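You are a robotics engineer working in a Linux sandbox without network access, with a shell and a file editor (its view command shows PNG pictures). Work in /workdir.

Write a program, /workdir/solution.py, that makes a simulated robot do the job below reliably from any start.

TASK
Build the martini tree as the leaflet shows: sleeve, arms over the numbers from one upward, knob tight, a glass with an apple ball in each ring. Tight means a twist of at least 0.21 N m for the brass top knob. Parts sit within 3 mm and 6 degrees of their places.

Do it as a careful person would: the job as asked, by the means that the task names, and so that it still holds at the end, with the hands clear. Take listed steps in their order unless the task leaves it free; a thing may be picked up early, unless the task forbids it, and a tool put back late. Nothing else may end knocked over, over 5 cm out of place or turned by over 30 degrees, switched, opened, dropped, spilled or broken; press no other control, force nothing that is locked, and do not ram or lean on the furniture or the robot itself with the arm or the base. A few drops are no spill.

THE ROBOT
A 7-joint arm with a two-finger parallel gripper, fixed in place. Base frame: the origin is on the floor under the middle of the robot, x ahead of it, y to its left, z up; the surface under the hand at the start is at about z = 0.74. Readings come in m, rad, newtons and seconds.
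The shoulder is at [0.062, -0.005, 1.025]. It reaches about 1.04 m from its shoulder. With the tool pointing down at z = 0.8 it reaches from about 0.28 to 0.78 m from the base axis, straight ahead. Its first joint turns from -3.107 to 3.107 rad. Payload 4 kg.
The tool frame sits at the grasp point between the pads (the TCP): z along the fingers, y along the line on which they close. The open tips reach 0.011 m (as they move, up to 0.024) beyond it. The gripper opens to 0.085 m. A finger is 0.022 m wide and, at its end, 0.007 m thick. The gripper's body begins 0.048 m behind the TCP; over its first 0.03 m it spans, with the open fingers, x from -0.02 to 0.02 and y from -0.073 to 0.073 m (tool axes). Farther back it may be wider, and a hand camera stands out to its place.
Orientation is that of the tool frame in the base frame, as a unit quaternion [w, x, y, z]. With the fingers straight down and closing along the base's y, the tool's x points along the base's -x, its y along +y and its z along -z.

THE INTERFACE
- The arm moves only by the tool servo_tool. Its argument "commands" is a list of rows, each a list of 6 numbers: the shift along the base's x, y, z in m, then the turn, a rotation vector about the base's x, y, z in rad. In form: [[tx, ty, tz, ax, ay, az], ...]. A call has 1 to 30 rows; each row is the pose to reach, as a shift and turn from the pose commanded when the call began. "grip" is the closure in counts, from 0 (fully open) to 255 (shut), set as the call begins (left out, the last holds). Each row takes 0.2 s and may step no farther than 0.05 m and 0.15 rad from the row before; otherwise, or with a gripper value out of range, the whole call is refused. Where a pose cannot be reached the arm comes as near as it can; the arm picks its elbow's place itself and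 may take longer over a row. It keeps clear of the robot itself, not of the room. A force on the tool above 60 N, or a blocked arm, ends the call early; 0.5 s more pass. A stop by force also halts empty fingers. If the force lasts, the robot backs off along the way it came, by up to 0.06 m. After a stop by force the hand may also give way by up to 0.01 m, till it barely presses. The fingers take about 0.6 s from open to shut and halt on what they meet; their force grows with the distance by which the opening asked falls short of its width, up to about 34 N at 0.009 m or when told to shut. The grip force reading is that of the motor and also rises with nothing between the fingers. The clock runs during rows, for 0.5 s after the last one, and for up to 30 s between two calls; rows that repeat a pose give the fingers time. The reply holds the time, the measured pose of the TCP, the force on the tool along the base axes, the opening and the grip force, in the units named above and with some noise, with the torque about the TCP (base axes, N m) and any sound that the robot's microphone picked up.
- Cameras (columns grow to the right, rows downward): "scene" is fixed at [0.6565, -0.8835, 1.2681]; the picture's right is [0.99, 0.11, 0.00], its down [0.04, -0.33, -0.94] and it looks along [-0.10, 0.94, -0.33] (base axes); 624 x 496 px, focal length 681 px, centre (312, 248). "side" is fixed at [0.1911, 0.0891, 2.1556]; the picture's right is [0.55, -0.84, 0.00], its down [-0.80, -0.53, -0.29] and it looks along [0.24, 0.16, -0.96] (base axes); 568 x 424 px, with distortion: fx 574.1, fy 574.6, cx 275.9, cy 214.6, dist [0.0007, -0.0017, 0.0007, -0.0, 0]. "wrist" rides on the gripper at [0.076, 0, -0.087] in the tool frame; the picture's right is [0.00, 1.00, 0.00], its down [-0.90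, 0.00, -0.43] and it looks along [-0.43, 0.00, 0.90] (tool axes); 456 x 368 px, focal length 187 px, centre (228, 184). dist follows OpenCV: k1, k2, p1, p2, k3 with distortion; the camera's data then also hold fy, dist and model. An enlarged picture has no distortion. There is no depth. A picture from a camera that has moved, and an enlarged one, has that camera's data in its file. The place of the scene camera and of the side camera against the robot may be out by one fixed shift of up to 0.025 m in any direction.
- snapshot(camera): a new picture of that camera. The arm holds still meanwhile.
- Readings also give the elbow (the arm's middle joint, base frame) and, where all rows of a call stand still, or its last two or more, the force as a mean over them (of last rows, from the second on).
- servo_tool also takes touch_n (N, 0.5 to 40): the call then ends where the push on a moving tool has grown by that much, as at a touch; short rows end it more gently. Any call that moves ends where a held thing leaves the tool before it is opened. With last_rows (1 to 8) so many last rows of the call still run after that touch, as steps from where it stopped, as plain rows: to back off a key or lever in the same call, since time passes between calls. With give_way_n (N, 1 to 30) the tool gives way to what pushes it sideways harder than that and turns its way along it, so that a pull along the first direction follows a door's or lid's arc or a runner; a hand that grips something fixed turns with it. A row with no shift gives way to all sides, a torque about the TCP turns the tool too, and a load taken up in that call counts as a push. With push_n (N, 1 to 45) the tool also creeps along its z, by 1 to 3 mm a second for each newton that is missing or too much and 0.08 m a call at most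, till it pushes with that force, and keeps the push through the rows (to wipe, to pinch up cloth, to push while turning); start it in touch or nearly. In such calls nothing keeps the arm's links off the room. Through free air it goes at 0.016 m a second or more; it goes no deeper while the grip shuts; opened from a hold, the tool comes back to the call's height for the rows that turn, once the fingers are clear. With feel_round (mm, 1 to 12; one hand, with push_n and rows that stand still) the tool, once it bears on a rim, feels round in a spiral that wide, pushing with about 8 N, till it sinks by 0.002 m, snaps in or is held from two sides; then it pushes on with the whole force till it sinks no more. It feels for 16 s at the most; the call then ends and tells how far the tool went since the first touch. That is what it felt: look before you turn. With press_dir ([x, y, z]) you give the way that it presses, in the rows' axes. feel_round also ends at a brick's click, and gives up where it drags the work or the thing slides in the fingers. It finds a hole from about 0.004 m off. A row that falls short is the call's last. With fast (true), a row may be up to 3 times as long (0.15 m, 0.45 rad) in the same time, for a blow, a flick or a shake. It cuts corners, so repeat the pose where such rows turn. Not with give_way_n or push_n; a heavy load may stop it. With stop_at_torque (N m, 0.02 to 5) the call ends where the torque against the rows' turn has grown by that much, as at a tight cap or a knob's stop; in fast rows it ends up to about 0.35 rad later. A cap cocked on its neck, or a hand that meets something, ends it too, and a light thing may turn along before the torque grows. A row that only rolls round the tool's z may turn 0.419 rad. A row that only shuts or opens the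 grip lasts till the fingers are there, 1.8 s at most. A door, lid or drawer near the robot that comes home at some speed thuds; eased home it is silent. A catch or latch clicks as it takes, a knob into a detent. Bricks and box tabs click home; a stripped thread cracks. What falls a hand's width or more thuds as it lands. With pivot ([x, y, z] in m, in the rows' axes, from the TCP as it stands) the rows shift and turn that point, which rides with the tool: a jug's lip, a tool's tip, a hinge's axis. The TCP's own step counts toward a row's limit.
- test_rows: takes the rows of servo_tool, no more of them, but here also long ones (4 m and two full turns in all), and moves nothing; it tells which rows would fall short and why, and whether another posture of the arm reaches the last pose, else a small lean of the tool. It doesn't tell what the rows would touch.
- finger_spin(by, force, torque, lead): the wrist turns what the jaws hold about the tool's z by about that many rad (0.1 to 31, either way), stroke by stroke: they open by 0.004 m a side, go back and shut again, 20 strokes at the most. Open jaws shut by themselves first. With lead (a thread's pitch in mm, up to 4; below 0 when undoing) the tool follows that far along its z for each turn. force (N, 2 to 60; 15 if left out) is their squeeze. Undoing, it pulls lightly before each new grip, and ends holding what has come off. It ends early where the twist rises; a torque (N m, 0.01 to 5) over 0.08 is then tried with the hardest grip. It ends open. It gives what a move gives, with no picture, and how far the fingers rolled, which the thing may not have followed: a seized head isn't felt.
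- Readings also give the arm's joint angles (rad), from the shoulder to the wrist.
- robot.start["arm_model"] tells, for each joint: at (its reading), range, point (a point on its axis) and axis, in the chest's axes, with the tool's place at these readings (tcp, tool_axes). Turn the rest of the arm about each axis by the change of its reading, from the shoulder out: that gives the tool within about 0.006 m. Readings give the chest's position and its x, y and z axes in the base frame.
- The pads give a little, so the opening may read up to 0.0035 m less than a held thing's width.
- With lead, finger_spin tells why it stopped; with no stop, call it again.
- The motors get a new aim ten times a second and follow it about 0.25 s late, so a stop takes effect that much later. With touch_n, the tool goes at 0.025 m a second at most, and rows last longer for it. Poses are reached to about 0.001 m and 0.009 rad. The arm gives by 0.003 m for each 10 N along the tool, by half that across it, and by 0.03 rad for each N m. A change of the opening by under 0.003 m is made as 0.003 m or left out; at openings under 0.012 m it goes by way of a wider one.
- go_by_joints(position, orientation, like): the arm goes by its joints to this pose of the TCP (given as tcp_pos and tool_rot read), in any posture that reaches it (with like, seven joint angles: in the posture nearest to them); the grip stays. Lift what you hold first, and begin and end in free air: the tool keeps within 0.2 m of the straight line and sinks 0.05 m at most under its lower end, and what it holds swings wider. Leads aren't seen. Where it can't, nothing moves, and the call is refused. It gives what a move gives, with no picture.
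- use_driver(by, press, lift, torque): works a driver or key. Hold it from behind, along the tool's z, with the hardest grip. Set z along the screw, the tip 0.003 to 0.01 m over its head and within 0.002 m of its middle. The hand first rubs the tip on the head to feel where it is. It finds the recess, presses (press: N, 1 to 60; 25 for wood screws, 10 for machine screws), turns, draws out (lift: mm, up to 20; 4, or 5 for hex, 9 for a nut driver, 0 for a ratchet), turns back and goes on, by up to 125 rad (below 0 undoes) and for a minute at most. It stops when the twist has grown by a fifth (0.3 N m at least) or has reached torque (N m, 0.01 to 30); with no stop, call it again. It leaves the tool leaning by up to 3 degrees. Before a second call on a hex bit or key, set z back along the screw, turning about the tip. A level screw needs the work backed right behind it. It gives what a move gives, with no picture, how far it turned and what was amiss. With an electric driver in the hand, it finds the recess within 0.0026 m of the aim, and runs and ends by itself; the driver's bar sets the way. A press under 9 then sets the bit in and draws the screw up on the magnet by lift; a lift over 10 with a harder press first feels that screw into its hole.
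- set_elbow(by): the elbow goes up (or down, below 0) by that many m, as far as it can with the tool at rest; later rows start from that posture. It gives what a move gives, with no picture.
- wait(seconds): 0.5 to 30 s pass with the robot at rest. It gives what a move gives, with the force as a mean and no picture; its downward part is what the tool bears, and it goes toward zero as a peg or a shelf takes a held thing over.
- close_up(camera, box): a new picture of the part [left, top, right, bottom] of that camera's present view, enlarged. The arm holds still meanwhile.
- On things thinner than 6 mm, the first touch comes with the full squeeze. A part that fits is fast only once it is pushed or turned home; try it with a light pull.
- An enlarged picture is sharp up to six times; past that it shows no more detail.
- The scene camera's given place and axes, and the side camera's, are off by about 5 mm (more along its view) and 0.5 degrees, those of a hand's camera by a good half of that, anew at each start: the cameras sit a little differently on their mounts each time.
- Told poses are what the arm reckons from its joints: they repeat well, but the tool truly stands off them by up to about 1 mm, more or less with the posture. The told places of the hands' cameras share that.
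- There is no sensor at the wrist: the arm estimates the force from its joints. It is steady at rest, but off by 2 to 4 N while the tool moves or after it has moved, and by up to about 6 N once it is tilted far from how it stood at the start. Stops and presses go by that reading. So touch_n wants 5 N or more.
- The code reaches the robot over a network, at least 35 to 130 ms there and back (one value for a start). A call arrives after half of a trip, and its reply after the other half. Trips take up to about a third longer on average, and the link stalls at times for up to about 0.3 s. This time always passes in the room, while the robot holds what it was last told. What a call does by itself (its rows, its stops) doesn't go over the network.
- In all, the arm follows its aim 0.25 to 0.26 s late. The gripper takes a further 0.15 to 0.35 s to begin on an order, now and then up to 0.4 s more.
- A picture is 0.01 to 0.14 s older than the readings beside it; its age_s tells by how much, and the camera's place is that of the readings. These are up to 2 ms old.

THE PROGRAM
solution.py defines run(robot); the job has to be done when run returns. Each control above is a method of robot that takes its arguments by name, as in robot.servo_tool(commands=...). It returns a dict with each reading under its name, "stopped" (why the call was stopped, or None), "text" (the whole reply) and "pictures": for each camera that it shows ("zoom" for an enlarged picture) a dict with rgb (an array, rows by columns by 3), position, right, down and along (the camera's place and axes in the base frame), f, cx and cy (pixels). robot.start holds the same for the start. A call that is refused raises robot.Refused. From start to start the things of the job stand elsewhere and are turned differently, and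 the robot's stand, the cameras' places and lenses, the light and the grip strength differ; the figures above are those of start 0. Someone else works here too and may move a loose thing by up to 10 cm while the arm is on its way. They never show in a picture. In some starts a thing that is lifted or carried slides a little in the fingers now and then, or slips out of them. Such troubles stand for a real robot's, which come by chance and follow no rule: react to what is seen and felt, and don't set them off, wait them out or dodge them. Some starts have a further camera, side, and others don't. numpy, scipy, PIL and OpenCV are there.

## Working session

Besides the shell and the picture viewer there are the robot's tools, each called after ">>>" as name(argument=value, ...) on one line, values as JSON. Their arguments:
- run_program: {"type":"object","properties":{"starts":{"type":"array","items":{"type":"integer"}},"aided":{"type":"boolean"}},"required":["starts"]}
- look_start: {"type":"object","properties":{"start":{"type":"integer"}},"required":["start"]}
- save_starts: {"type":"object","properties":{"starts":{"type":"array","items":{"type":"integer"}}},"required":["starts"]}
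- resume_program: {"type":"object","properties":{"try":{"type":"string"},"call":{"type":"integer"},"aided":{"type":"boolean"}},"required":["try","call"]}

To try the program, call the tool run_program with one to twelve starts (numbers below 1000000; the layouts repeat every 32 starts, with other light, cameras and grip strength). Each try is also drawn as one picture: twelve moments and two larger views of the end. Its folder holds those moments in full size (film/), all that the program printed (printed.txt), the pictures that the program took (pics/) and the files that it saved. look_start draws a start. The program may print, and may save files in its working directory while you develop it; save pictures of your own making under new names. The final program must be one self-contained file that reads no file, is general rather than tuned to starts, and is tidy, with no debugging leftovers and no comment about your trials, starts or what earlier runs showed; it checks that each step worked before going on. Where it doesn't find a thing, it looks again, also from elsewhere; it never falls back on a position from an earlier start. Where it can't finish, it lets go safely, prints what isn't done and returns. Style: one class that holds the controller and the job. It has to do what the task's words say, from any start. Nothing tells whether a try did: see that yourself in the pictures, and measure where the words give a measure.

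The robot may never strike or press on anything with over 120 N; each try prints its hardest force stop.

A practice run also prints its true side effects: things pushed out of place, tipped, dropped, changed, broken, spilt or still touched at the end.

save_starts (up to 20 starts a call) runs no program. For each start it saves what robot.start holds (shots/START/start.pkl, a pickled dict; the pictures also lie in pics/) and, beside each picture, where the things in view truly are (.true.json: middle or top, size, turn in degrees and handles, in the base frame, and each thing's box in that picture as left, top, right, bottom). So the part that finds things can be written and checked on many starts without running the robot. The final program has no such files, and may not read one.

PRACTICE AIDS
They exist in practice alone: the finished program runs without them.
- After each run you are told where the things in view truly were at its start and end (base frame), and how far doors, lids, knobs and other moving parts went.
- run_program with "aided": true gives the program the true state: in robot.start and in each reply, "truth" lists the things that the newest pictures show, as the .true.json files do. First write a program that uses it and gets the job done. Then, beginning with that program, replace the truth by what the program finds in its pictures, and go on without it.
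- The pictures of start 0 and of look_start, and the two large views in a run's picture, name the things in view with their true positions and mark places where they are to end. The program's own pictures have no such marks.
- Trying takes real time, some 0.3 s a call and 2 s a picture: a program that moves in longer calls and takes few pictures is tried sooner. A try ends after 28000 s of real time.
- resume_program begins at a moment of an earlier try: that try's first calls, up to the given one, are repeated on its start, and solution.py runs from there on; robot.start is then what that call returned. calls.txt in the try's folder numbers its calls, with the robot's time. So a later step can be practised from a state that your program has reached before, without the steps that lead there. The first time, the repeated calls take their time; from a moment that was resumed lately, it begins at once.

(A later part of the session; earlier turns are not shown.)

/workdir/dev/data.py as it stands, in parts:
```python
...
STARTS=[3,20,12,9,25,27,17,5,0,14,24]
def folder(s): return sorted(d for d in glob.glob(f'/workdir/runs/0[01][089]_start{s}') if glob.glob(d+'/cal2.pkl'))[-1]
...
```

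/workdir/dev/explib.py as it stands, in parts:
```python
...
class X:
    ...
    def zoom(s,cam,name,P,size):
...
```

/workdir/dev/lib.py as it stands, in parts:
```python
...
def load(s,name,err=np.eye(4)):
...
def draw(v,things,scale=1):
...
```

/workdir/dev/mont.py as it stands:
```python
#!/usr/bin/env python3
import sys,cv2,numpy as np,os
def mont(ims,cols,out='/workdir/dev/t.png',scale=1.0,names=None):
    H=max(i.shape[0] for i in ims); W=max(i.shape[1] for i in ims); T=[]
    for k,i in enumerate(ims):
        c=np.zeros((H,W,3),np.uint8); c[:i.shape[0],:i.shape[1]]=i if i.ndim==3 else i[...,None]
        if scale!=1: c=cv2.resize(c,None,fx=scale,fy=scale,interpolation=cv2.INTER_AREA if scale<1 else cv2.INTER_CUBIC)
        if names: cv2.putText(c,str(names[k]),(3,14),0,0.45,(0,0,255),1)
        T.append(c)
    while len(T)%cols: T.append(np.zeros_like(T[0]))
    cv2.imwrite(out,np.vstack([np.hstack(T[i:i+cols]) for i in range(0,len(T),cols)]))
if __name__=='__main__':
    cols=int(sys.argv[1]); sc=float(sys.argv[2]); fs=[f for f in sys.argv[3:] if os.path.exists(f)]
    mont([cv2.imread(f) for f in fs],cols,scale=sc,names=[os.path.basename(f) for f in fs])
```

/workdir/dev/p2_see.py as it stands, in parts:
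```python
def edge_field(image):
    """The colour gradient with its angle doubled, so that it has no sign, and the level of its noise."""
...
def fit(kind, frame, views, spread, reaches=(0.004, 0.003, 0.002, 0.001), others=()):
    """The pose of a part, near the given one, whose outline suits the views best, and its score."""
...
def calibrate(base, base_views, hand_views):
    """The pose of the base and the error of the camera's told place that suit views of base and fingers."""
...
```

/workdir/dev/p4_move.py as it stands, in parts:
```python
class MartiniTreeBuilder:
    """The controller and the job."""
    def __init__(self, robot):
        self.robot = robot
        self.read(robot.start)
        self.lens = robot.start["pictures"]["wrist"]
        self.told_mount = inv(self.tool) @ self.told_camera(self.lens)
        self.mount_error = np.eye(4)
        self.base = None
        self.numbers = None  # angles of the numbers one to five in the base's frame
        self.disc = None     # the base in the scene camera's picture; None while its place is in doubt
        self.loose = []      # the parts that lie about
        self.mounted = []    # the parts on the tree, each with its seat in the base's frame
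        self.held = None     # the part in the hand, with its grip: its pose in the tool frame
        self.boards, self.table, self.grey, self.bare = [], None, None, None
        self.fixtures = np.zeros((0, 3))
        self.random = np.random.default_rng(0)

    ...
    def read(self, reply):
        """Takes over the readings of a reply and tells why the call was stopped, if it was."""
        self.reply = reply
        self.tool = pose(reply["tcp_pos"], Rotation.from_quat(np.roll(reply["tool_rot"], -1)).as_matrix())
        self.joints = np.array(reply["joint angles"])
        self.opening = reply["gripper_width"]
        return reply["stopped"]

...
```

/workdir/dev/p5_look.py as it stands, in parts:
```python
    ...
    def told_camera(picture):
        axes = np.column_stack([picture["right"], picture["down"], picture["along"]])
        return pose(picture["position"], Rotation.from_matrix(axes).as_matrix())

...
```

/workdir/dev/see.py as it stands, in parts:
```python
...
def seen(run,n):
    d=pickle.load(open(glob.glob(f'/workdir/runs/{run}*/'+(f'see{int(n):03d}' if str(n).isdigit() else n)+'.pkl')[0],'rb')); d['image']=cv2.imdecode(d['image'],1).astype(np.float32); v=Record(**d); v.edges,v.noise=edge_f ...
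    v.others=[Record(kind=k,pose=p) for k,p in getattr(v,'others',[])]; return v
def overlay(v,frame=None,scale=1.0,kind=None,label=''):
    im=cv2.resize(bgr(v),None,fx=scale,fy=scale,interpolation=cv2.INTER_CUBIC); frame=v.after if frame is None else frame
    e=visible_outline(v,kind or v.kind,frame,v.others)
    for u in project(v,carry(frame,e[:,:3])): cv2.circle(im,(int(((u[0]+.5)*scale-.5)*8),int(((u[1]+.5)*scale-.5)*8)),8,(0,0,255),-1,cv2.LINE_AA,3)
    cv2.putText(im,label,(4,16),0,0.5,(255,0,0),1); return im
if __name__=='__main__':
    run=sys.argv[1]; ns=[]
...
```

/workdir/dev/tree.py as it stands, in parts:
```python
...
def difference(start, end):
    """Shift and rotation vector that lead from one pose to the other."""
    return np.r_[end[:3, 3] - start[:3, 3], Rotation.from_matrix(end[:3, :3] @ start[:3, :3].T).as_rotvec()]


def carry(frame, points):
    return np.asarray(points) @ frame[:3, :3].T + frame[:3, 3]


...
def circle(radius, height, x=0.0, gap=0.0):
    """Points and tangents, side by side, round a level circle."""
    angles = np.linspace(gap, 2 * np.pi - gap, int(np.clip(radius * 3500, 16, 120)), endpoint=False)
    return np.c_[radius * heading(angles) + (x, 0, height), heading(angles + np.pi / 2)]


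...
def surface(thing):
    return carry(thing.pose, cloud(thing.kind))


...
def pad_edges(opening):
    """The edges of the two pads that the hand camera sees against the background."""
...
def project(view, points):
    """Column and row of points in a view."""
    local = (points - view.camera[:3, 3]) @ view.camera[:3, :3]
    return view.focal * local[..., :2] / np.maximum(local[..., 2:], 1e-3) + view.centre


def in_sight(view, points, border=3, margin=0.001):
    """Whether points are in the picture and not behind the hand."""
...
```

```bash
cd /workdir; grep -v "go_by_joints" runs/011_start0/log.txt | cut -c1-200 | head -70; echo; grep -v "go_by_joints\|WATCH" runs/011_start20/log.txt | cut -c1-200 | head -50; grep STOCK runs/011_start5/log.txt | head -2
```

```text
   0    0.0 STEP the base
   1    0.0   servo_tool [ 0.   0.  99.9  0.   0.   0. ] {} -> p[ 470.8  270.  1120.3] F[ 0.3  0.5 -0.3] T[ 12. -25.  -3.] w85.1/0
  23   35.9 BASE score 0.58 numbers 0.89 [288.   0.  72. 144. 216.]
  23   35.9 CALIBRATED [ 1.1 -4.1  5.6 -3.6  3.6  6. ] base [485.7 397.2 739.5]
  24   35.9 WATCH here 1.00 best 1.00 [0 0]
  24   35.9 CHECKPOINT ck24 the base real 30 cpu 2
  24   35.9 STEP the survey
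  25   35.9 WATCH here 1.00 best 1.00 [0 0]
  34   41.8 WATCH here 1.00 best 1.00 [0 0]
  43   58.5 WATCH here 0.99 best 0.99 [0 0]
  53   68.5 WATCH here 0.99 best 0.99 [0 0]
  62   73.9 WATCH here 0.99 best 0.99 [0 0]
  72   80.3 WATCH here 0.99 best 0.99 [0 0]
  81   83.3 WATCH here 1.00 best 1.00 [0 0]
  89   87.5 STOCK a0.91[199. 459. 756.]<0 a0.87[237. 507. 757.]<0 a0.86[313. 605. 758.]<0 a0.85[345. 675. 758.]<0 a0.81[275. 556. 758.]<0 s0.86[358. 509. 784.]<0 g0.78[663. 234. 799.]<0 g0.77[727. 290
  89   87.5 CHECKPOINT ck89 the survey real 136 cpu 39
  89   87.5 STEP sleeve 1
  89   87.5 PICK sleeve at [358.4 508.7 784.1] cost 0.4 lean 48 
  91  123.2 WATCH here 0.96 best 0.96 [0 0]
  94  126.0   servo_tool [0. 0. 0. 0. 0. 0.] {'grip': 138} -> p[362.8 498.  891.3] F[ 0.2  2.7 -1.1] T[  4. -13.  30.] w39.5/0
  95  127.3 SEE 1 arm 0.85  d[ 0.   0.4 -1.4] r[-0.   0.1 -0. ] at[350.2 576.2 748.3] tilt 0.2
  96  127.3 WATCH here 0.98 best 0.98 [0 0]
  97  127.3 SEE 2 sleeve 0.91  d[-0.   0.6  0.1] r[0.8 0.3 0.2] at[358.2 509.9 749.2] tilt 0.9
  98  127.3   servo_tool [ -0.    0.7 -55.3  10.7   1.    1.3] {'touch_n': 8} -> p[362.8 499.2 835.2] F[-0.6  3.5 -0.6] T[  4. -28.   5.] w39.5/0
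  99  130.6 WATCH here 0.97 best 0.97 [0 0]
 100  130.6 SEE 3 sleeve 0.93  d[-0.5  0.5  0.1] r[0.8 0.5 0.2] at[357.4 510.9 749.3] tilt 1.8
 101  130.6   servo_tool [ -0.2  -0.3 -24.4  16.7  10.2   2. ] {'touch_n': 8} -> p[362.4 498.6 811.4] F[ 0.4  2.1 -0.1] T[ 12. -30.  14.] w39.5/0
 102  132.5   servo_tool [ 0.2  0.3 -0.6 -1.1  9.  -0.2] {} -> p[363.  499.1 810.6] F[ 0.4  1.9 -0.2] T[ 19. -31.  11.] w39.5/0
 103  133.6   servo_tool [-0.4 -0.2  0.2  2.  -5.9 -1. ] {} -> p[361.7 498.6 810.8] F[0.5 2.4 0.4] T[  2. -26.  13.] w39.5/0
 104  134.8   servo_tool [ 0.9  0.3  0.   0.7  0.3 -1.2] {} -> p[362.7 498.9 810.7] F[0.3 2.2 0.4] T[  1. -23.   1.] w39.5/0
 105  135.9   servo_tool [-0.1 -0.   0.1 -0.8  1.3 -0.5] {} -> p[362.8 498.9 810.8] F[0.3 2.3 0.4] T[ -1. -25.   2.] w39.5/0
 106  137.1   servo_tool [0. 0. 0. 0. 0. 0.] {'grip': 255} -> p[362.7 499.  810.9] F[0.1 2.4 0.5] T[  3. -27.   6.] w27.7/34
 107  138.2   servo_tool [-0.2 -0.1 80.   0.   0.   0. ] {} -> p[362.5 499.3 890.9] F[-0.1  3.1 -1.4] T[-14. -21.   7.] w27.7/34
 108  140.4 SEE 4 sleeve(held) 0.89  d[ 1.8  2.3 -0. ] r[ 2.  -0.  -0.9] at[359.  514.7 829.3] tilt 3.7
 108  140.4 SEE 5 sleeve(held) 0.89  d[ 0.9  1.9 -0. ] r[  1.    1.8 -12.4] at[357.3 513.9 829.3] tilt 3.7
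 108  140.4 SEE 6 sleeve(held) 0.72  d[ 1.4  2.2 -0.3] r[ 1.6  0.8 -5.6] at[358.2 514.3 829. ] tilt 3.6
 108  140.4 SEE 7 sleeve(held) 0.69  d[ 1.6  2.3 -0.3] r[ 1.9  0.2 -2.7] at[358.8 514.7 829. ] tilt 3.7
 108  140.4 SEE 8 sleeve(held) 0.72  d[ 1.9  2.4 -0.3] r[ 2.2 -0.2 -0.2] at[359.2 514.9 829.1] tilt 3.9
 108  140.4 SEE 9 sleeve(held) 0.90  d[2.6 2.9 0.1] r[ 3.  -2.  10.5] at[360.6 515.9 829.5] tilt 4.7
 108  140.4 CHECKPOINT ck108 picked real 165 cpu 40
 111  144.4 WATCH here 0.99 best 0.99 [0 0]
 114  146.8 SEE 10 sleeve(held) 0.93  d[ 0.5 -0.6 -0.3] r[0.2 0.2 0.2] at[ 66.5 586.8 800. ] tilt 0.3
 115  146.8   servo_tool [ -1.    0.6 -60.9  -3.8  -2.8  -6.5] {'touch_n': 6} -> p[ 72.  578.9 804.3] F[0.3 2.2 0.7] T[-15.  -7.  42.] w27.7/34 STOP stopped in row 8: the force on the tool changed by 
 115  146.8      TEXT stopped in row 8: the force on the tool changed by as much as was asked; the commanded pose now lies on the row's line, as far along as the tool got
 116  150.3   servo_tool [0. 0. 0. 0. 0. 0.] {'grip': 138} -> p[ 72.  578.8 804.3] F[0.3 2.1 0.2] T[-14.  -9.  40.] w38.8/0
 117  151.4   servo_tool [ 38.2 -32.8  48.6   0.    0.    0. ] {} -> p[110.1 545.6 853.1] F[-0.6  2.3 -1.3] T[ 5. -9. 27.] w38.8/0
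 117  153.4 PICK sleeve at [ 65.4 587.9 776.5] cost 0.2 lean 48 
 118  153.4 WATCH here 0.99 best 0.99 [0 0]
 121  156.0   servo_tool [0. 0. 0. 0. 0. 0.] {'grip': 138} -> p[ 74.  581.3 883.7] F[0.8 0.9 0.4] T[15. -7. 27.] w38.8/0
 123  156.7 WATCH here 0.99 best 0.99 [0 0]
 124  156.7 SEE 11 sleeve 0.34 NOT THERE d[0. 0. 0.] r[0. 0. 0.] at[ 65.2 588.1 741.5] tilt 0.5
 124  156.7 MISHAP the sleeve is not where it was
 125  156.7   servo_tool [  0.    0.  236.3   0.    0.    0. ] {} -> p[  75.   580.9 1119.3] F[0.8 2.4 0.1] T[19. -3. 44.] w38.8/0
 142  192.4 BASE score 0.89 numbers 0.90 [288.   0.  72. 144. 216.]
 142  192.4 CALIBRATED [ 1.1 -4.1  5.6 -3.6  3.6  6. ] base [485.5 397.1 739.5]
 143  192.4 WATCH here 1.00 best 1.00 [0 0]
 144  192.4 WATCH here 1.00 best 1.00 [0 0]
 153  198.0 WATCH here 1.00 best 1.00 [0 0]
 162  214.6 WATCH here 0.98 best 0.98 [0 0]
 171  219.4 WATCH here 1.00 best 1.00 [0 0]
 180  228.8 WATCH here 1.00 best 1.00 [0 0]
 189  232.8 WATCH here 0.94 best 0.94 [0 0]
 198  237.3 WATCH here 1.00 best 1.00 [0 0]
 206  241.6 STOCK a0.91[199. 459. 756.]<0 a0.89[313. 605. 757.]<0 a0.86[275. 556. 757.]<0 a0.85[345. 676. 757.]<0 a0.84[237. 507. 756.]<0 s0.90[ 68. 582. 775.]<0 g0.76[663. 234. 799.]<0 g0.76[727. 290
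 206  241.6 PICK sleeve at [ 67.6 581.8 774.8] cost 0.9 lean 48 
 210  278.8 WATCH here 0.99 best 0.99 [0 0]
 213  281.0   servo_tool [0. 0. 0. 0. 0. 0.] {'grip': 138} -> p[ 78.1 580.4 882. ] F[0.4 1.  1.7] T[ 38. -37.  33.] w38.8/0
 215  281.8 WATCH here 0.99 best 0.99 [0 0]
 216  281.8 SEE 12 sleeve 0.90  d[-0.8 -0.1  1.3] r[-0.   0.9  0.1] at[ 66.4 581.9 741. ] tilt 0.8
 217  281.8   servo_tool [  0.1   0.1 -54.2   1.1  15.9  -0.6] {'touch_n': 8} -> p[ 78.3 580.8 827.4] F[1.1 1.1 1.2] T[ 22. -23.  37.] w38.8/0

   0    0.0 STEP the base
   1    0.0   servo_tool [  0.    0.  120.6   0.    0.    0. ] {} -> p[  51.8  476.1 1119.9] F[-0.6  1.2  0.4] T[-7. -9. -2.] w85.1/0
  22   31.6 BASE score 0.60 numbers 0.88 [ 72. 144. 216. 288.   0.]
  22   31.6 CALIBRATED [ 0.8  3.2 -3.8  1.3 -3.3  9.7] base [319.1 491.6 740.3]
  23   31.6 CHECKPOINT ck23 the base real 28 cpu 2
  23   31.6 STEP the survey
  90   90.0 STOCK a0.92[-26. 621. 754.]<0 a0.91[ 17. 666. 755.]<0 a0.84[ 60. 711. 754.]<0 a0.84[103. 756. 754.]<0 a0.79[184. 871. 750.]<4 s0.84[130. 640. 781.]<0 g0.71[452. 376. 797.]<1 g0.70[513. 310
  90   90.0 CHECKPOINT ck90 the survey real 130 cpu 37
  90   90.0 STEP sleeve 1
  90   90.0 PICK sleeve at [130.3 640.5 781.3] cost 0.3 lean 48 
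  95  127.0   servo_tool [0. 0. 0. 0. 0. 0.] {'grip': 138} -> p[140.8 636.7 888.3] F[0.7 0.6 0.7] T[ 9.  6. 17.] w39.5/0
  96  128.7 SEE 1 arm 0.90  d[-0.9 -0.2 -0.4] r[ 0.1 -0.1  0.1] at[ 50.1 632.9 746. ] tilt 0.1
  96  128.7 SEE 2 arm 0.89  d[-1.1 -0.1 -0.8] r[-0.1  0.1  0.1] at[ 93.  677.8 745.5] tilt 0.2
  98  128.7 SEE 3 sleeve 0.91  d[-0.8 -0.3  0.2] r[-0.3  0.2  0.2] at[129.4 640.1 746.4] tilt 0.3
  99  128.7   servo_tool [ -0.9  -0.  -54.9  -5.8   3.6  -1. ] {'touch_n': 8} -> p[139.6 636.9 833.4] F[0.6 1.5 0.1] T[ 8.  0. 16.] w39.5/0
 101  132.0 SEE 4 sleeve 0.88  d[0.2 0.1 0.1] r[0. 0. 0.] at[129.5 640.2 746.6] tilt 0.2
 102  132.0   servo_tool [  0.5  -0.3 -24.9   2.6  -2.3  -0.6] {'touch_n': 8} -> p[140.2 636.2 808.5] F[ 1.2  1.1 -0.1] T[ 1. 21. 31.] w39.5/0
 103  133.9   servo_tool [-0.1  0.4 -0.   1.2  0.6  0.1] {} -> p[140.1 636.1 808.4] F[ 1.3  1.  -0.1] T[ 1. 22. 30.] w39.5/0
 104  135.1   servo_tool [-0.   0.5  0.1  2.2  0.5 -2.5] {} -> p[139.8 637.  808.5] F[ 0.7  0.6 -1. ] T[16. 32.  6.] w39.5/0
 105  136.2   servo_tool [ 0.3 -0.4 -0.  -7.1 -3.2  8. ] {} -> p[140.6 637.  808.8] F[ 0.9  0.3 -0.5] T[22. 19.  1.] w39.5/0
 106  137.3   servo_tool [-0.5 -0.4 -0.3  0.   9.1 -0.7] {} -> p[139.7 636.5 808.2] F[ 0.6  0.4 -0.2] T[ 2.  8. -2.] w39.5/0
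 107  138.5   servo_tool [0. 0. 0. 0. 0. 0.] {'grip': 255} -> p[139.8 636.5 808.2] F[0.7 0.3 0.1] T[ 2.  2. -4.] w27.6/25
 108  139.8   servo_tool [ 0.1  0.4 80.   0.   0.   0. ] {} -> p[140.  636.7 889. ] F[ 0.3 -0.5 -1.9] T[11. 20. -9.] w27.6/25
 109  142.0 SEE 5 sleeve(held) 0.92  d[-0.1 -0.7  0.1] r[ 0.1 -0.1 -0.1] at[129.7 639.7 827.5] tilt 0.1
 109  142.0 SEE 6 sleeve(held) 0.92  d[-0.1 -0.7  0.3] r[  0.1  -0.2 -11.8] at[129.7 639.7 827.6] tilt 0.1
 109  142.0 SEE 7 sleeve(held) 0.75  d[-0.1 -0.7  0.2] r[ 0.1 -0.1 -4.6] at[129.7 639.7 827.6] tilt 0.1
 109  142.0 SEE 8 sleeve(held) 0.74  d[-0.1 -0.7  0.2] r[ 0.1 -0.1  0. ] at[129.7 639.7 827.6] tilt 0.1
 109  142.0 SEE 9 sleeve(held) 0.75  d[-0.1 -0.7  0.2] r[ 0.1 -0.1  4.8] at[129.7 639.7 827.6] tilt 0.1
 109  142.0 SEE 10 sleeve(held) 0.91  d[-0.1 -0.7  0.2] r[ 0.1 -0.1 11.8] at[129.7 639.7 827.5] tilt 0.1
 109  142.0 CHECKPOINT ck109 picked real 160 cpu 38
 116  149.1 SEE 11 sleeve(held) 0.88  d[ 0.7 -0.5  0.1] r[-0.1 -0.  -0.3] at[319.6 491.9 997.1] tilt 0.2
 117  149.1 SEE 12 base 0.25 NOT THERE d[0. 0. 0.] r[0. 0. 0.] at[319.1 491.6 740.3] tilt 0.0
 117  149.1 MISHAP the base is not where it was
 118  149.1   servo_tool [ 0.   0.  61.6  0.   0.   0. ] {} -> p[ 325.2  484.  1120.3] F[ 0.   0.1 -2.1] T[25. -9. 17.] w27.6/25
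 135  182.9 BASE score 0.86 numbers 0.87 [ 72. 144. 216. 288.   0.]
 135  182.9 CALIBRATED [ 0.8  3.2 -3.8  1.3 -3.3  9.7] base [319.2 491.7 740.1]
 140  193.3 SEE 13 sleeve(held) 0.88  d[-0.   0.1 -0.2] r[-0.1 -0.   0. ] at[319.9 491.4 996.9] tilt 0.3
 141  193.3 SEE 14 base 0.23 NOT THERE d[0. 0. 0.] r[0. 0. 0.] at[319.2 491.7 740.1] tilt 0.0
 141  193.3 MISHAP the base is not where it was
 142  193.3   servo_tool [ 0.   0.  61.6  0.   0.   0. ] {} -> p[ 325.5  483.8 1120.5] F[ 0.   1.1 -1.5] T[  9. -18.  13.] w27.6/25
 159  226.3 BASE score 0.86 numbers 0.86 [ 72. 144. 216. 288.   0.]
 159  226.3 CALIBRATED [ 0.8  3.2 -3.8  1.3 -3.3  9.7] base [319.1 491.6 740.2]
 164  236.6 SEE 15 sleeve(held) 0.88  d[-0.2 -0.1 -0. ] r[ 0.1 -0.  -0.1] at[319.6 491.  997.2] tilt 0.1
 165  236.6 SEE 16 base 0.22 NOT THERE d[0. 0. 0.] r[0. 0. 0.] at[319.1 491.6 740.2] tilt 0.0
 165  236.6 MISHAP the base is not where it was
  89   90.6 STOCK a0.77[ 35. 509. 756.]<1 a0.65[245. 644. 756.]<0 a0.64[141. 578. 757.]<0 g0.62[577. 167. 797.]<0 g0.61[581. 292. 799.]<0 g0.56[755. 283. 791.]<1 g0.55[517. 234. 798.]<0 g0.51[453. 178. 799.]<1 b0.69[435.   2. 750.]<0 b0.67[490.  60. 758.]<0 b0.63[453.  85. 759.]<0 b0.57[427. 125. 758.]<0 b0.53[515. 135. 757.]<0 a0.64[ 88. 543. 757.]<1
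 170  203.1 STOCK a0.76[ 35. 509. 756.]<0 a0.71[ 90. 544. 758.]<0 g0.60[576. 167. 798.]<1 g0.59[581. 291. 799.]<1 g0.56[755. 283. 791.]<1 g0.55[517. 234. 798.]<0 g0.52[453. 178. 799.]<0 b0.65[490.  61. 759.]<0 b0.62[453.  86. 759.]<0 b0.60[427. 124. 758.]<0 a0.66[141. 577. 757.]<3 a0.65[245. 644. 756.]<0
```

```bash
cd /workdir; grep -h "CALIB\|BASE" runs/010_start0/log.txt runs/011_start5/log.txt; cat dev/data.py | head -40; ls runs/009_start5 | head -40 | tr '\n' ' '; python - <<'E'
exec(open('/workdir/dev/lib.py').read())
import pickle
for s in STARTS:
    f=glob.glob(f'/workdir/runs/00[89]_start{s}/cal.pkl')
    if f:
        c=pickle.load(open(f[0],'rb')); print(s,[difference(np.eye(4),x)*1000 if np.shape(x)==(4,4) else x for x in (c.values() if isinstance(c,dict) else c)][:3])
E
python dev/see.py 011_start0 2 3 4 9 10 11 12 13
```

```text
  23   36.1 CALIBRATED True [ 1.1 -4.1  5.9 -3.1  4.4  4.7] base [485.6 397.1 739.3]
  23   33.4 BASE score 0.57 numbers 0.86 [ 72. 144. 216. 288.   0.]
  23   33.4 CALIBRATED [-0.7 -4.5 -1.2 -3.9 -7.6  1.7] base [368.5 398.6 740.1]
 106  149.3 BASE score 0.85 numbers 0.88 [ 72. 144. 216. 288.   0.]
 106  149.3 CALIBRATED [-0.7 -4.5 -1.2 -3.9 -7.6  1.7] base [368.3 398.4 740.2]
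 188  262.5 BASE score 0.85 numbers 0.87 [ 72. 144. 216. 288.   0.]
 188  262.5 CALIBRATED [-0.7 -4.5 -1.2 -3.9 -7.6  1.7] base [368.4 398.4 740.2]
import pickle,glob,cv2,numpy as np
from types import SimpleNamespace as Record
STARTS=[3,20,12,9,25,27,17,5,0,14,24]
def folder(s): return sorted(d for d in glob.glob(f'/workdir/runs/0[01][089]_start{s}') if glob.glob(d+'/cal2.pkl'))[-1]
def load(s,name):
    d=pickle.load(open(f'{folder(s)}/{name}.pkl','rb')); d['image']=cv2.imdecode(d['image'],1).astype(np.float32); return Record(**d)
def bgr(v): return np.ascontiguousarray(v.image[:,:,::-1].clip(0,255).astype(np.uint8))
cal0.pkl cal1.pkl cal2.pkl calls.txt film film.png fin0_0.pkl fin0_2.pkl fin1_0.pkl fin1_2.pkl fin2_1.pkl over0.pkl over1.pkl over2.pkl pics printed.txt solution.py surv0.pkl surv1.pkl surv2.pkl surv3.pkl surv4.pkl surv5.pkl surv6.pkl 
```

View /workdir/dev/t.png

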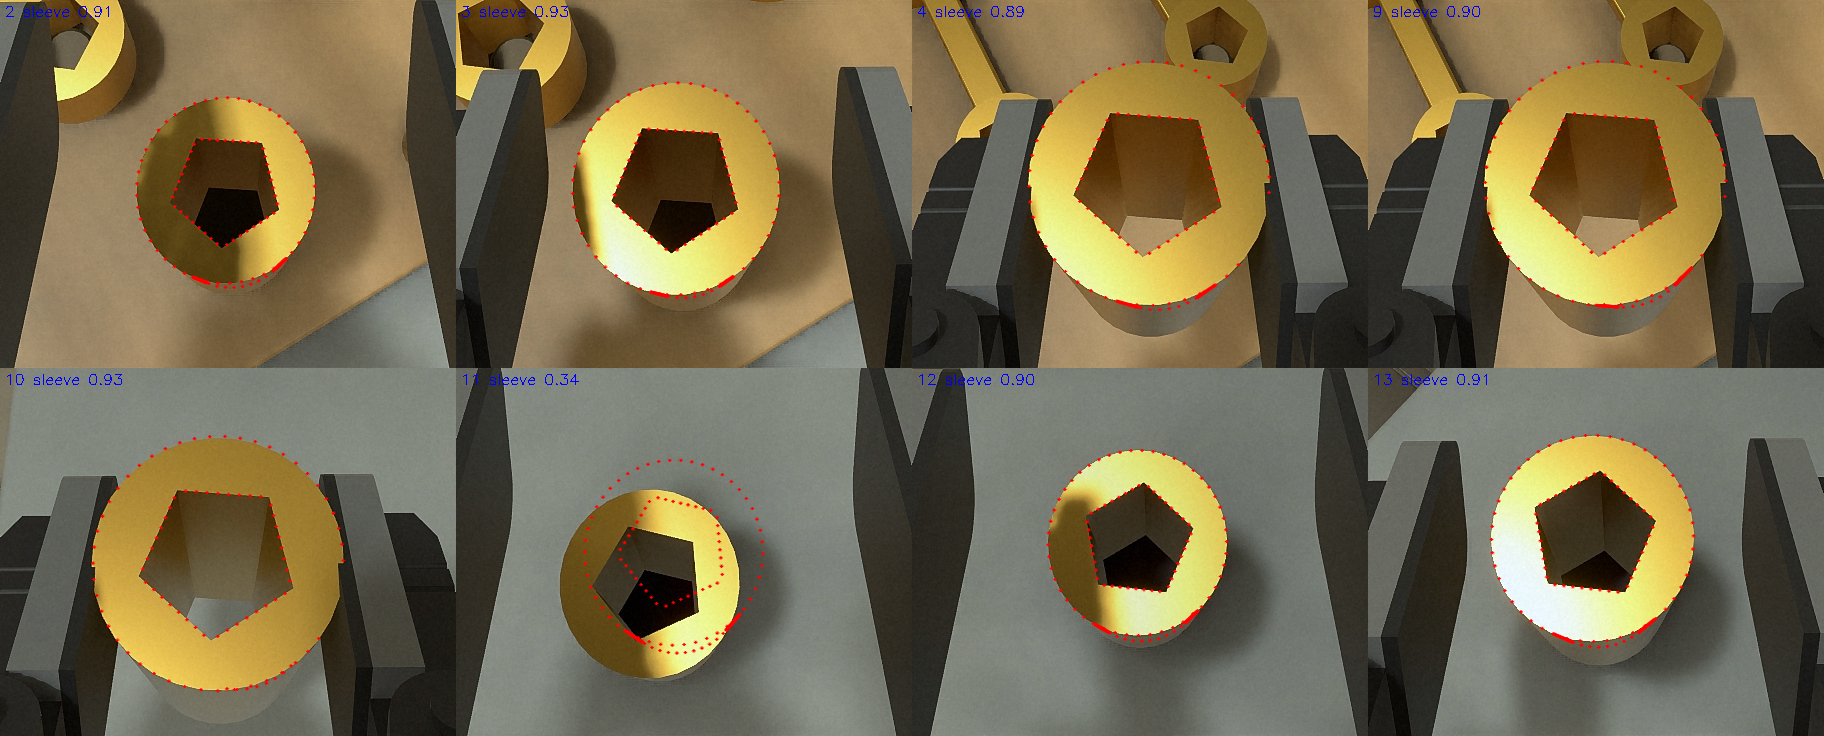

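```bash
cd /workdir; cat dev/t_stock.py; python - <<'E'
import sys; sys.argv=['x']
exec(open('/workdir/dev/see.py').read().split("if __name__")[0])
ims=[overlay(seen('011_start20',n),label=str(n)) for n in (11,12)]
fs=sorted(glob.glob('/workdir/runs/011_start5/surv89_*.pkl'))
vs=[seen('011_start5',os.path.basename(f)[:-4]) for f in fs]
ck=pickle.load(open('/workdir/runs/011_start5/ck89.pkl','rb'))
for v in vs:
    print(np.round(v.noise,1),[f"{t.kind[0]}{fit(t.kind,t.pose,[v],[0.003,0.003,0.0001,0.001,0.001,0.01])[1]:.2f}{((fit(t.kind,t.pose,[v],[0.003,0.003,0.0001,0.001,0.001,0.01])[0]-t.pose)[:2,3]*1000).round(1)}" for t in [ck['base']]+ck['loose'][:6] if in_sight(v,surface(t)).mean()>.9])
im=draw(vs[0],ck['loose']); im2=draw(vs[2],ck['loose'])
mont([np.vstack(ims),im],2)
E
```

```text
exec(open('/workdir/dev/lib.py').read()); exec(open('/workdir/dev/fake.py').read())
import pickle
cal=pickle.load(open('cal.pkl','rb'))
for s in [int(a) for a in sys.argv[1:]]:
    f,E=cal[s]; V=[load(s,f'surv{i}',E) for i in range(7)]
    b=MartiniTreeBuilder(Fake(s)); b.base=Record(kind='base',pose=f); b.mount_error=E; b.numbers=read_numbers(f,[load(s,f'cal{i}',E) for i in range(3)])[0]
    t0=time.time(); b.take_stock(V)
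    T=[true_pose(t) for t in true_things(s) if t['name'] in ('long brass sleeve','brass tree arm','tasting glass','apple ball')]
    row=[]
    for t in b.loose:
        c=carry(t.pose,{'arm':(0.0475,0,0.014),'glass':(0,0,0.0425)}.get(t.kind,MIDDLE[t.kind])); d=min([norm(c-u[1]) for u in T if u[0]==t.kind],default=9)
        row.append(f'{t.kind[0]}{t.score:.2f}'+(f'[{d*1000:.0f}]' if d<0.02 else '')+(f'<{np.degrees(np.arccos(t.pose[2,2])):.0f}' if t.pose[2,2]<0.997 and t.kind!='ball' else ''))
    print(s,len(b.loose),round(time.time()-t0),len(b.fixtures),' '.join(row),flush=True)
    d=dict(vars(b)); [d.pop(k) for k in('robot','reply','lens')]; pickle.dump(d,open(f'stock{s}.pkl','wb'))
4.4 ['b0.91[1.7 2.3]', 'g0.60[1.5 2.3]', 'g0.67[0.7 0.9]', 'g0.59[0.9 0.9]']
4.5 ['b0.85[-0.4 -0.4]', 'a0.70[1.5 2.1]', 'a0.75[0.8 0. ]', 'g0.74[-0.6 -0.4]', 'g0.67[-2.1 -0.9]', 'g0.57[-1.6 -1.4]']
4.2 ['b0.79[-3.7 -2.2]', 'a0.92[-0.3 -0.3]', 'a0.81[-1.1 -0.6]', 'a0.71[-2.8 -2. ]']
4.0 ['b0.90[-3.  -2.2]', 'a0.88[-0.5 -0.8]', 'a0.87[-1.1 -0.8]', 'a0.91[-2.1 -1.6]']
4.3 ['b0.84[-1.8 -1.8]', 'a0.83[0.4 0. ]', 'a0.76[ 0.2 -0.1]', 'a0.90[-0.7 -1.4]']
4.2 ['b0.82[-0.3  0.2]', 'a0.79[-0.1  3.4]', 'a0.73[0.9 3.3]', 'a0.75[0.3 1.6]', 'g0.64[0.2 0.1]', 'g0.67[-0.5 -0. ]']
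4.3 ['b0.90[0.5 2.3]', 'g0.62[1.3 1.7]', 'g0.74[1.  0.7]', 'g0.52[ 0.1 -0. ]']
```

View /workdir/dev/t.png

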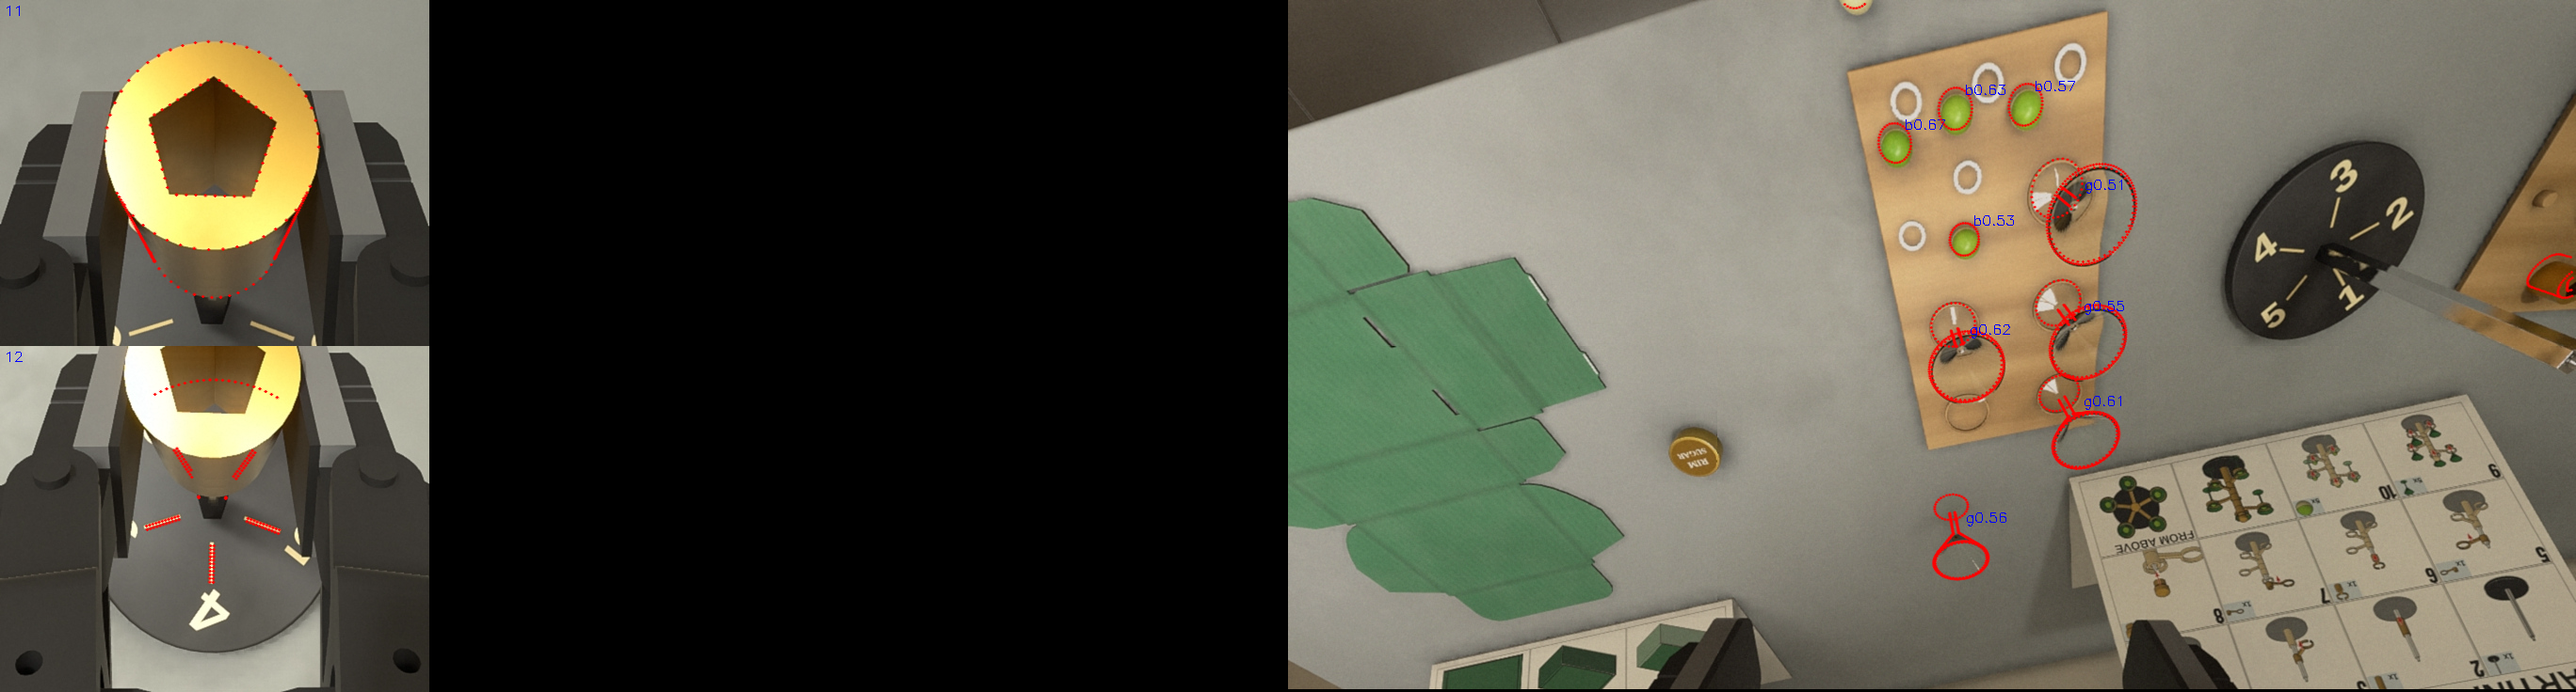

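```bash
cd /workdir/dev; python - <<'E'
import sys; sys.argv=['x']
exec(open('/workdir/dev/see.py').read().split("if __name__")[0])
cal=pickle.load(open('cal.pkl','rb'))
for s,(f,E) in cal.items(): print(s,difference(np.eye(4),E)*1000,f[:3,3]*1000)
for run,n in (('011_start5',89),('011_start0',89),('011_start20',90)):
    ck=pickle.load(open(f'/workdir/runs/{run}/ck{n}.pkl','rb'))
    vs=[seen(run,f'surv{n}_{i}') for i in range(7)]
    base,err,score=calibrate(ck['base'].pose,vs,[])
    print(run,difference(np.eye(4),ck['mount_error'])*1000,'+',difference(np.eye(4),err)*1000,base[:3,3]*1000,score)
E
ls ../runs/011_start5/pics | head -30 | tr '\n' ' '; python mont.py 3 1 $(ls ../runs/011_start5/pics/*zoom*.png | sed -n 5,13p)
```

```text
3 [-3.949  1.424  1.914  0.239  3.048  2.148] [492.699 281.183 741.308]
20 [ 0.071  3.866 -4.552  1.939  0.435  4.601] [318.845 491.561 741.28 ]
12 [ 1.809  0.812  3.084  2.301 -3.38  -0.294] [425.758 446.016 740.916]
9 [ 1.347  3.233 -2.58  -0.599 -0.263 -3.094] [429.292 441.943 739.622]
25 [ 1.545 -0.667  3.062 -2.276  5.105 -2.225] [550.765 256.64  740.397]
27 [-1.608  4.703  3.017  1.743 -1.553  2.661] [576.556 253.777 741.128]
17 [ 3.835 -3.606 -3.106 -2.036 -0.881  6.154] [524.576 240.366 740.16 ]
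5 [-3.231 -3.448 -1.701 -3.103  0.054 -8.826] [368.688 398.014 741.096]
0 [ 1.234 -3.999  5.447 -3.503  2.435  8.507] [485.571 396.972 739.563]
14 [-1.61  -0.574  4.45  -0.847  2.171  2.502] [541.086 234.44  741.186]
24 [-1.169 -1.99   2.094 -5.878 -5.014 -1.197] [209.416 533.25  741.02 ]
011_start5 [-0.69  -4.547 -1.235 -3.92  -7.584  1.66 ] + [-1.921 -2.749 -1.255 -0.001 -2.73  -6.373] [367.897 397.864 740.256] 0.8865319477290519
011_start0 [ 1.106 -4.109  5.633 -3.623  3.594  5.957] + [ 1.532 -2.747  7.055  0.873  2.544  7.201] [485.406 397.151 739.078] 0.9091453454683214
011_start20 [ 0.828  3.224 -3.805  1.289 -3.336  9.651] + [-0.211  2.393 -4.959 -0.033 -0.372  5.036] [319.295 491.581 739.114] 0.8992239669146697
000_scene.json 000_scene.png 000_side.json 000_side.png 000_wrist.json 000_wrist.png 005_zoom.json 005_zoom.png 006_zoom.json 006_zoom.png 007_zoom.json 007_zoom.png 008_zoom.json 008_zoom.png 012_zoom.json 012_zoom.png 013_zoom.json 013_zoom.png 014_zoom.json 014_zoom.png 018_zoom.json 018_zoom.png 019_zoom.json 019_zoom.png 020_zoom.json 020_zoom.png 026_zoom.json 026_zoom.png 027_zoom.json 027_zoom.png 
```

View /workdir/dev/t.png

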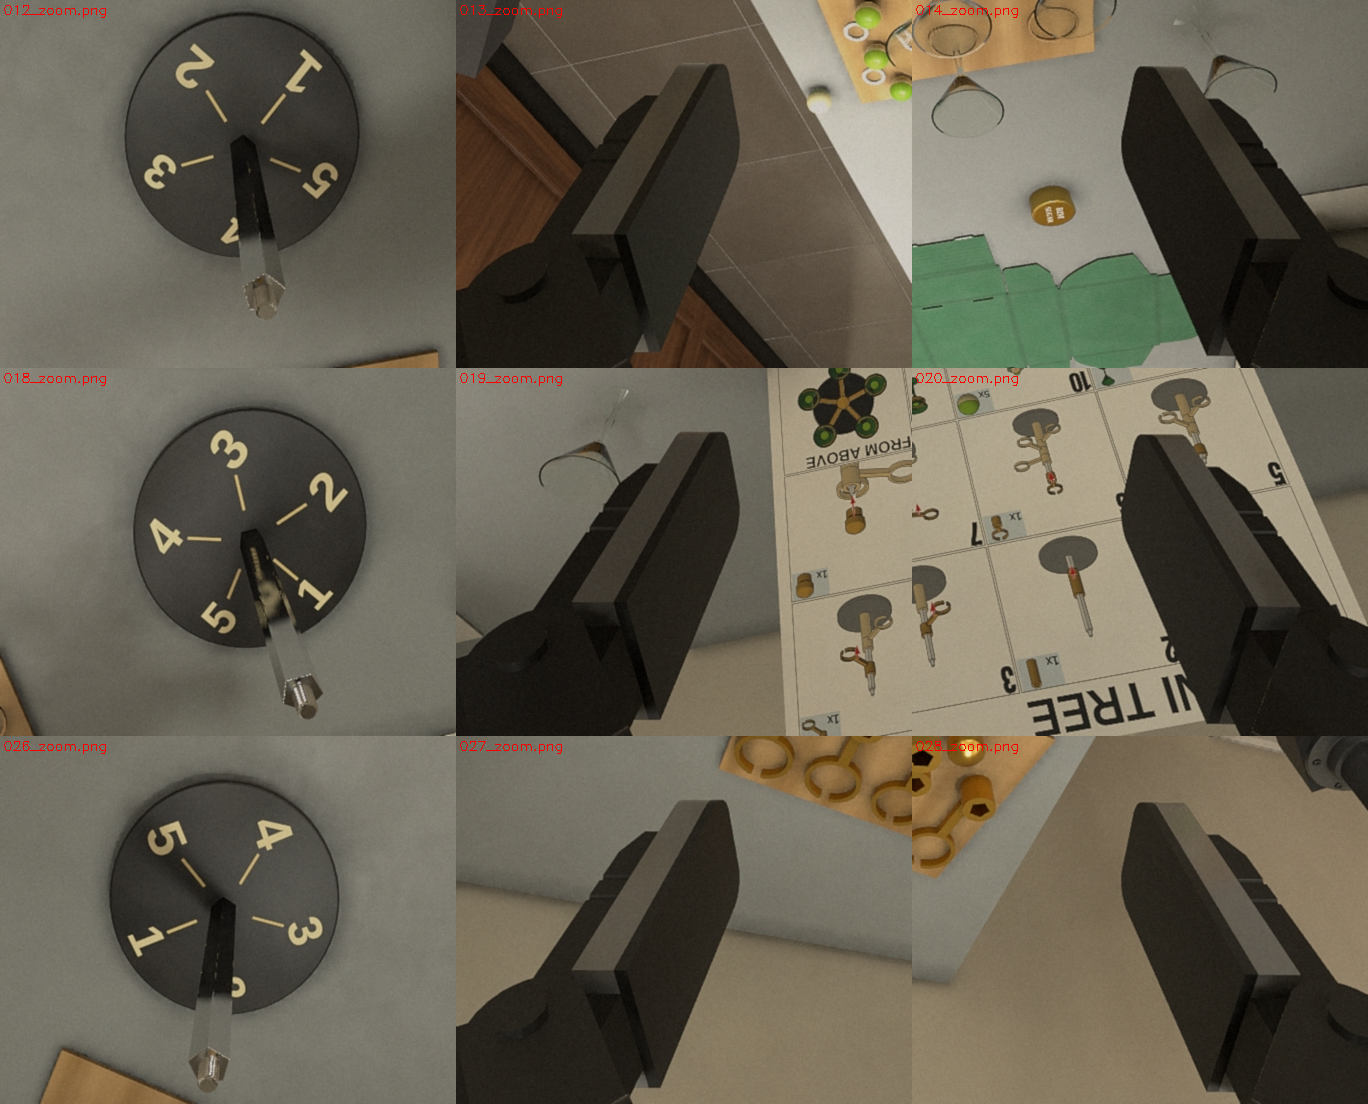

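```bash
cd /workdir/dev; cat > t_cal.py <<'E'
import sys; sys.argv=['x']
exec(open('/workdir/dev/see.py').read().split("if __name__")[0])
import json
def pic(run,n,tool=None):
    j=json.load(open(f'/workdir/runs/{run}/pics/{n}_zoom.json')); im=cv2.imread(f'/workdir/runs/{run}/pics/{n}_zoom.png')[:,:,::-1].astype(np.float32)
    told=MartiniTreeBuilder.told_camera(j); e,no=edge_field(im)
    return Record(image=im,edges=e,noise=no,planes=None,told=told,camera=told.copy(),focal=j['f'],centre=np.array([j['cx'],j['cy']])-0.5,tool=told@inv(tool),opening=0.0851)
def sets():
    for run,n in (('011_start5',89),('011_start0',89),('011_start20',90)):
        ck=pickle.load(open(f'/workdir/runs/{run}/ck{n}.pkl','rb'))
        ns=sorted(os.path.basename(f)[:3] for f in glob.glob(f'/workdir/runs/{run}/pics/*zoom.png'))[4:13]
        P=[pic(run,k,ck['told_mount']) for k in ns]
        yield run,ck['base'].pose,P[::3],[p for i,p in enumerate(P) if i%3],[seen(run,f'surv{n}_{i}') for i in range(7)]
    cal=pickle.load(open('cal.pkl','rb'))
    for s in STARTS:
        fins=[load(s,os.path.basename(f)[:-4]) for f in sorted(glob.glob(data.folder(s)+'/fin*.pkl'))]
        yield s,cal[s][0],[load(s,f'cal{i}') for i in range(3)],fins,[load(s,f'surv{i}') for i in range(7)]
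def reset(*L):
    for l in L:
        for v in l: v.camera=v.told.copy()
if __name__=='__main__':
  ims=[]
  for name,base,C,F,S in sets():
    out=[]
    for B,H in ((C,F),(C+S,[]),(C+S,F)):
        reset(C,F,S); b,e,sc=calibrate(base,B,H); out.append(f'{difference(np.eye(4),e)*1000} {sc:.2f}')
    np.set_printoptions(precision=1); print(name,' | '.join(out),[round(v.opening*1000,1) for v in F],flush=True)
    if len(ims)<4:
      for v in F[:2]:
        im=cv2.resize(bgr(v),None,fx=2,fy=2,interpolation=cv2.INTER_CUBIC); im=(255*(im/255.)**0.6).astype(np.uint8)
        for u in project(v,carry(v.tool,pad_edges(v.opening)[:,:3])): cv2.circle(im,(int(((u[0]+.5)*2-.5)*8),int(((u[1]+.5)*2-.5)*8)),8,(0,0,255),-1,cv2.LINE_AA,3)
        ims.append(im)
  mont(ims,2)
E
python t_cal.py
```

```text
011_start5 [-3.208 -1.82  -0.469  1.06  -1.275 -5.898] 0.66 | [-1.999 -3.446 -0.182 -0.327 -2.62  -6.254] 0.88 | [-2.659 -2.411 -2.027 -0.289 -1.668 -6.124] 0.76 [85.1, 85.1, 85.1, 85.1, 85.1, 85.1]
011_start0 [-0.  -3.6  5.9 -2.1  5.8  4.8] 0.70 | [ 1.5 -2.8  7.2  0.6  2.6  7.2] 0.91 | [ 0.2 -3.5  6.  -1.5  4.5  6.7] 0.82 [85.1, 85.1, 85.1, 85.1, 85.1, 85.1]
011_start20 [ 2.   3.4 -5.2  0.7 -5.   7.6] 0.67 | [-0.4  2.  -4.4 -0.4 -0.2  5. ] 0.90 | [ 1.7  3.4 -5.2  1.1 -3.4  5.9] 0.80 [85.1, 85.1, 85.1, 85.1, 85.1, 85.1]
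3 [-4.   1.4  1.9  0.4  3.2  1.3] 0.75 | [-2.6  0.3  1.2 -2.1  3.3 -0.7] 0.93 | [-4.2  1.3  1.9 -0.7  4.5  0.1] 0.86 [85.1, 85.1, 56.0, 56.0, 28.1]
20 [ 0.3  3.9 -4.5  2.1 -0.5  5.7] 0.76 | [-0.7  2.4 -5.5 -1.1  0.   4.6] 0.93 | [ 0.3  3.8 -4.6  1.5 -1.   4.3] 0.85 [85.1, 85.1, 56.0, 56.0, 28.0]
12 [ 1.8  0.9  3.1  2.5 -3.4 -0.3] 0.76 | [ 1.3  0.1  2.3  0.8 -3.2 -0.5] 0.90 | [ 1.8  0.8  3.   2.6 -3.7 -0.9] 0.85 [85.1, 85.1, 56.0, 56.0, 28.1]
9 [ 1.1  2.6 -4.1 -2.9 -0.9 -2. ] 0.74 | [ 1.8  3.3 -3.6 -1.2 -1.2 -2.8] 0.92 | [ 1.   2.8 -3.8 -1.9  0.  -2.9] 0.85 [85.3, 85.3, 56.1, 56.1, 27.9]
25 [ 1.6 -0.7  3.3 -2.1  4.8 -1.4] 0.70 | [ 4.2 -0.7  3.7 -1.8 -0.6  2.8] 0.91 | [ 2.1 -0.7  3.3 -1.5  2.7  3.1] 0.82 [85.1, 85.1, 55.9, 55.9, 28.1]
27 [-2.   4.7  3.   1.9  0.1  1.1] 0.71 | [ 0.2  4.5  3.2  1.8 -3.5  1.6] 0.92 | [-1.8  4.8  3.1  2.4 -0.4  2.5] 0.83 [85.1, 85.1, 56.1, 56.1, 28.1]
17 [ 3.5 -3.6 -2.9 -1.9  0.4  4.2] 0.74 | [ 2.4 -2.6 -2.2  0.9  2.5  2.1] 0.91 | [ 3.3 -3.4 -2.8 -0.8  1.5  2.2] 0.84 [85.1, 85.1, 56.0, 56.0, 28.0]
5 [ -4.1  -2.7  -0.4  -0.5   2.1 -10.4] 0.71 | [-1.9 -3.4 -0.7 -0.6 -2.6 -6.2] 0.90 | [-3.6 -2.6 -0.4  0.8 -0.2 -6.5] 0.83 [85.0, 85.0, 56.2, 56.2, 28.1]
0 [ 1.1 -4.   5.6 -3.4  3.   7.5] 0.73 | [ 1.5 -2.7  6.8  0.3  2.6  7.2] 0.92 | [ 1.1 -3.8  5.9 -2.3  3.2  7.5] 0.83 [85.1, 85.1, 55.9, 55.9, 28.1]
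14 [-1.8 -0.5  4.5 -0.7  2.8  1.5] 0.75 | [ 0.3 -1.   4.2 -1.3 -1.6  2.7] 0.93 | [-1.3 -0.5  4.4 -0.2  0.3  3.4] 0.86 [85.1, 85.1, 56.1, 56.1, 27.9]
24 [-1.7 -1.9  2.4 -5.5 -2.6 -3.8] 0.72 | [ 0.2 -1.9  2.6 -3.8 -7.3 -0.7] 0.93 | [-1.2 -1.7  2.3 -3.9 -5.2 -0.7] 0.84 [85.3, 85.3, 55.9, 55.9, 28.1]
```

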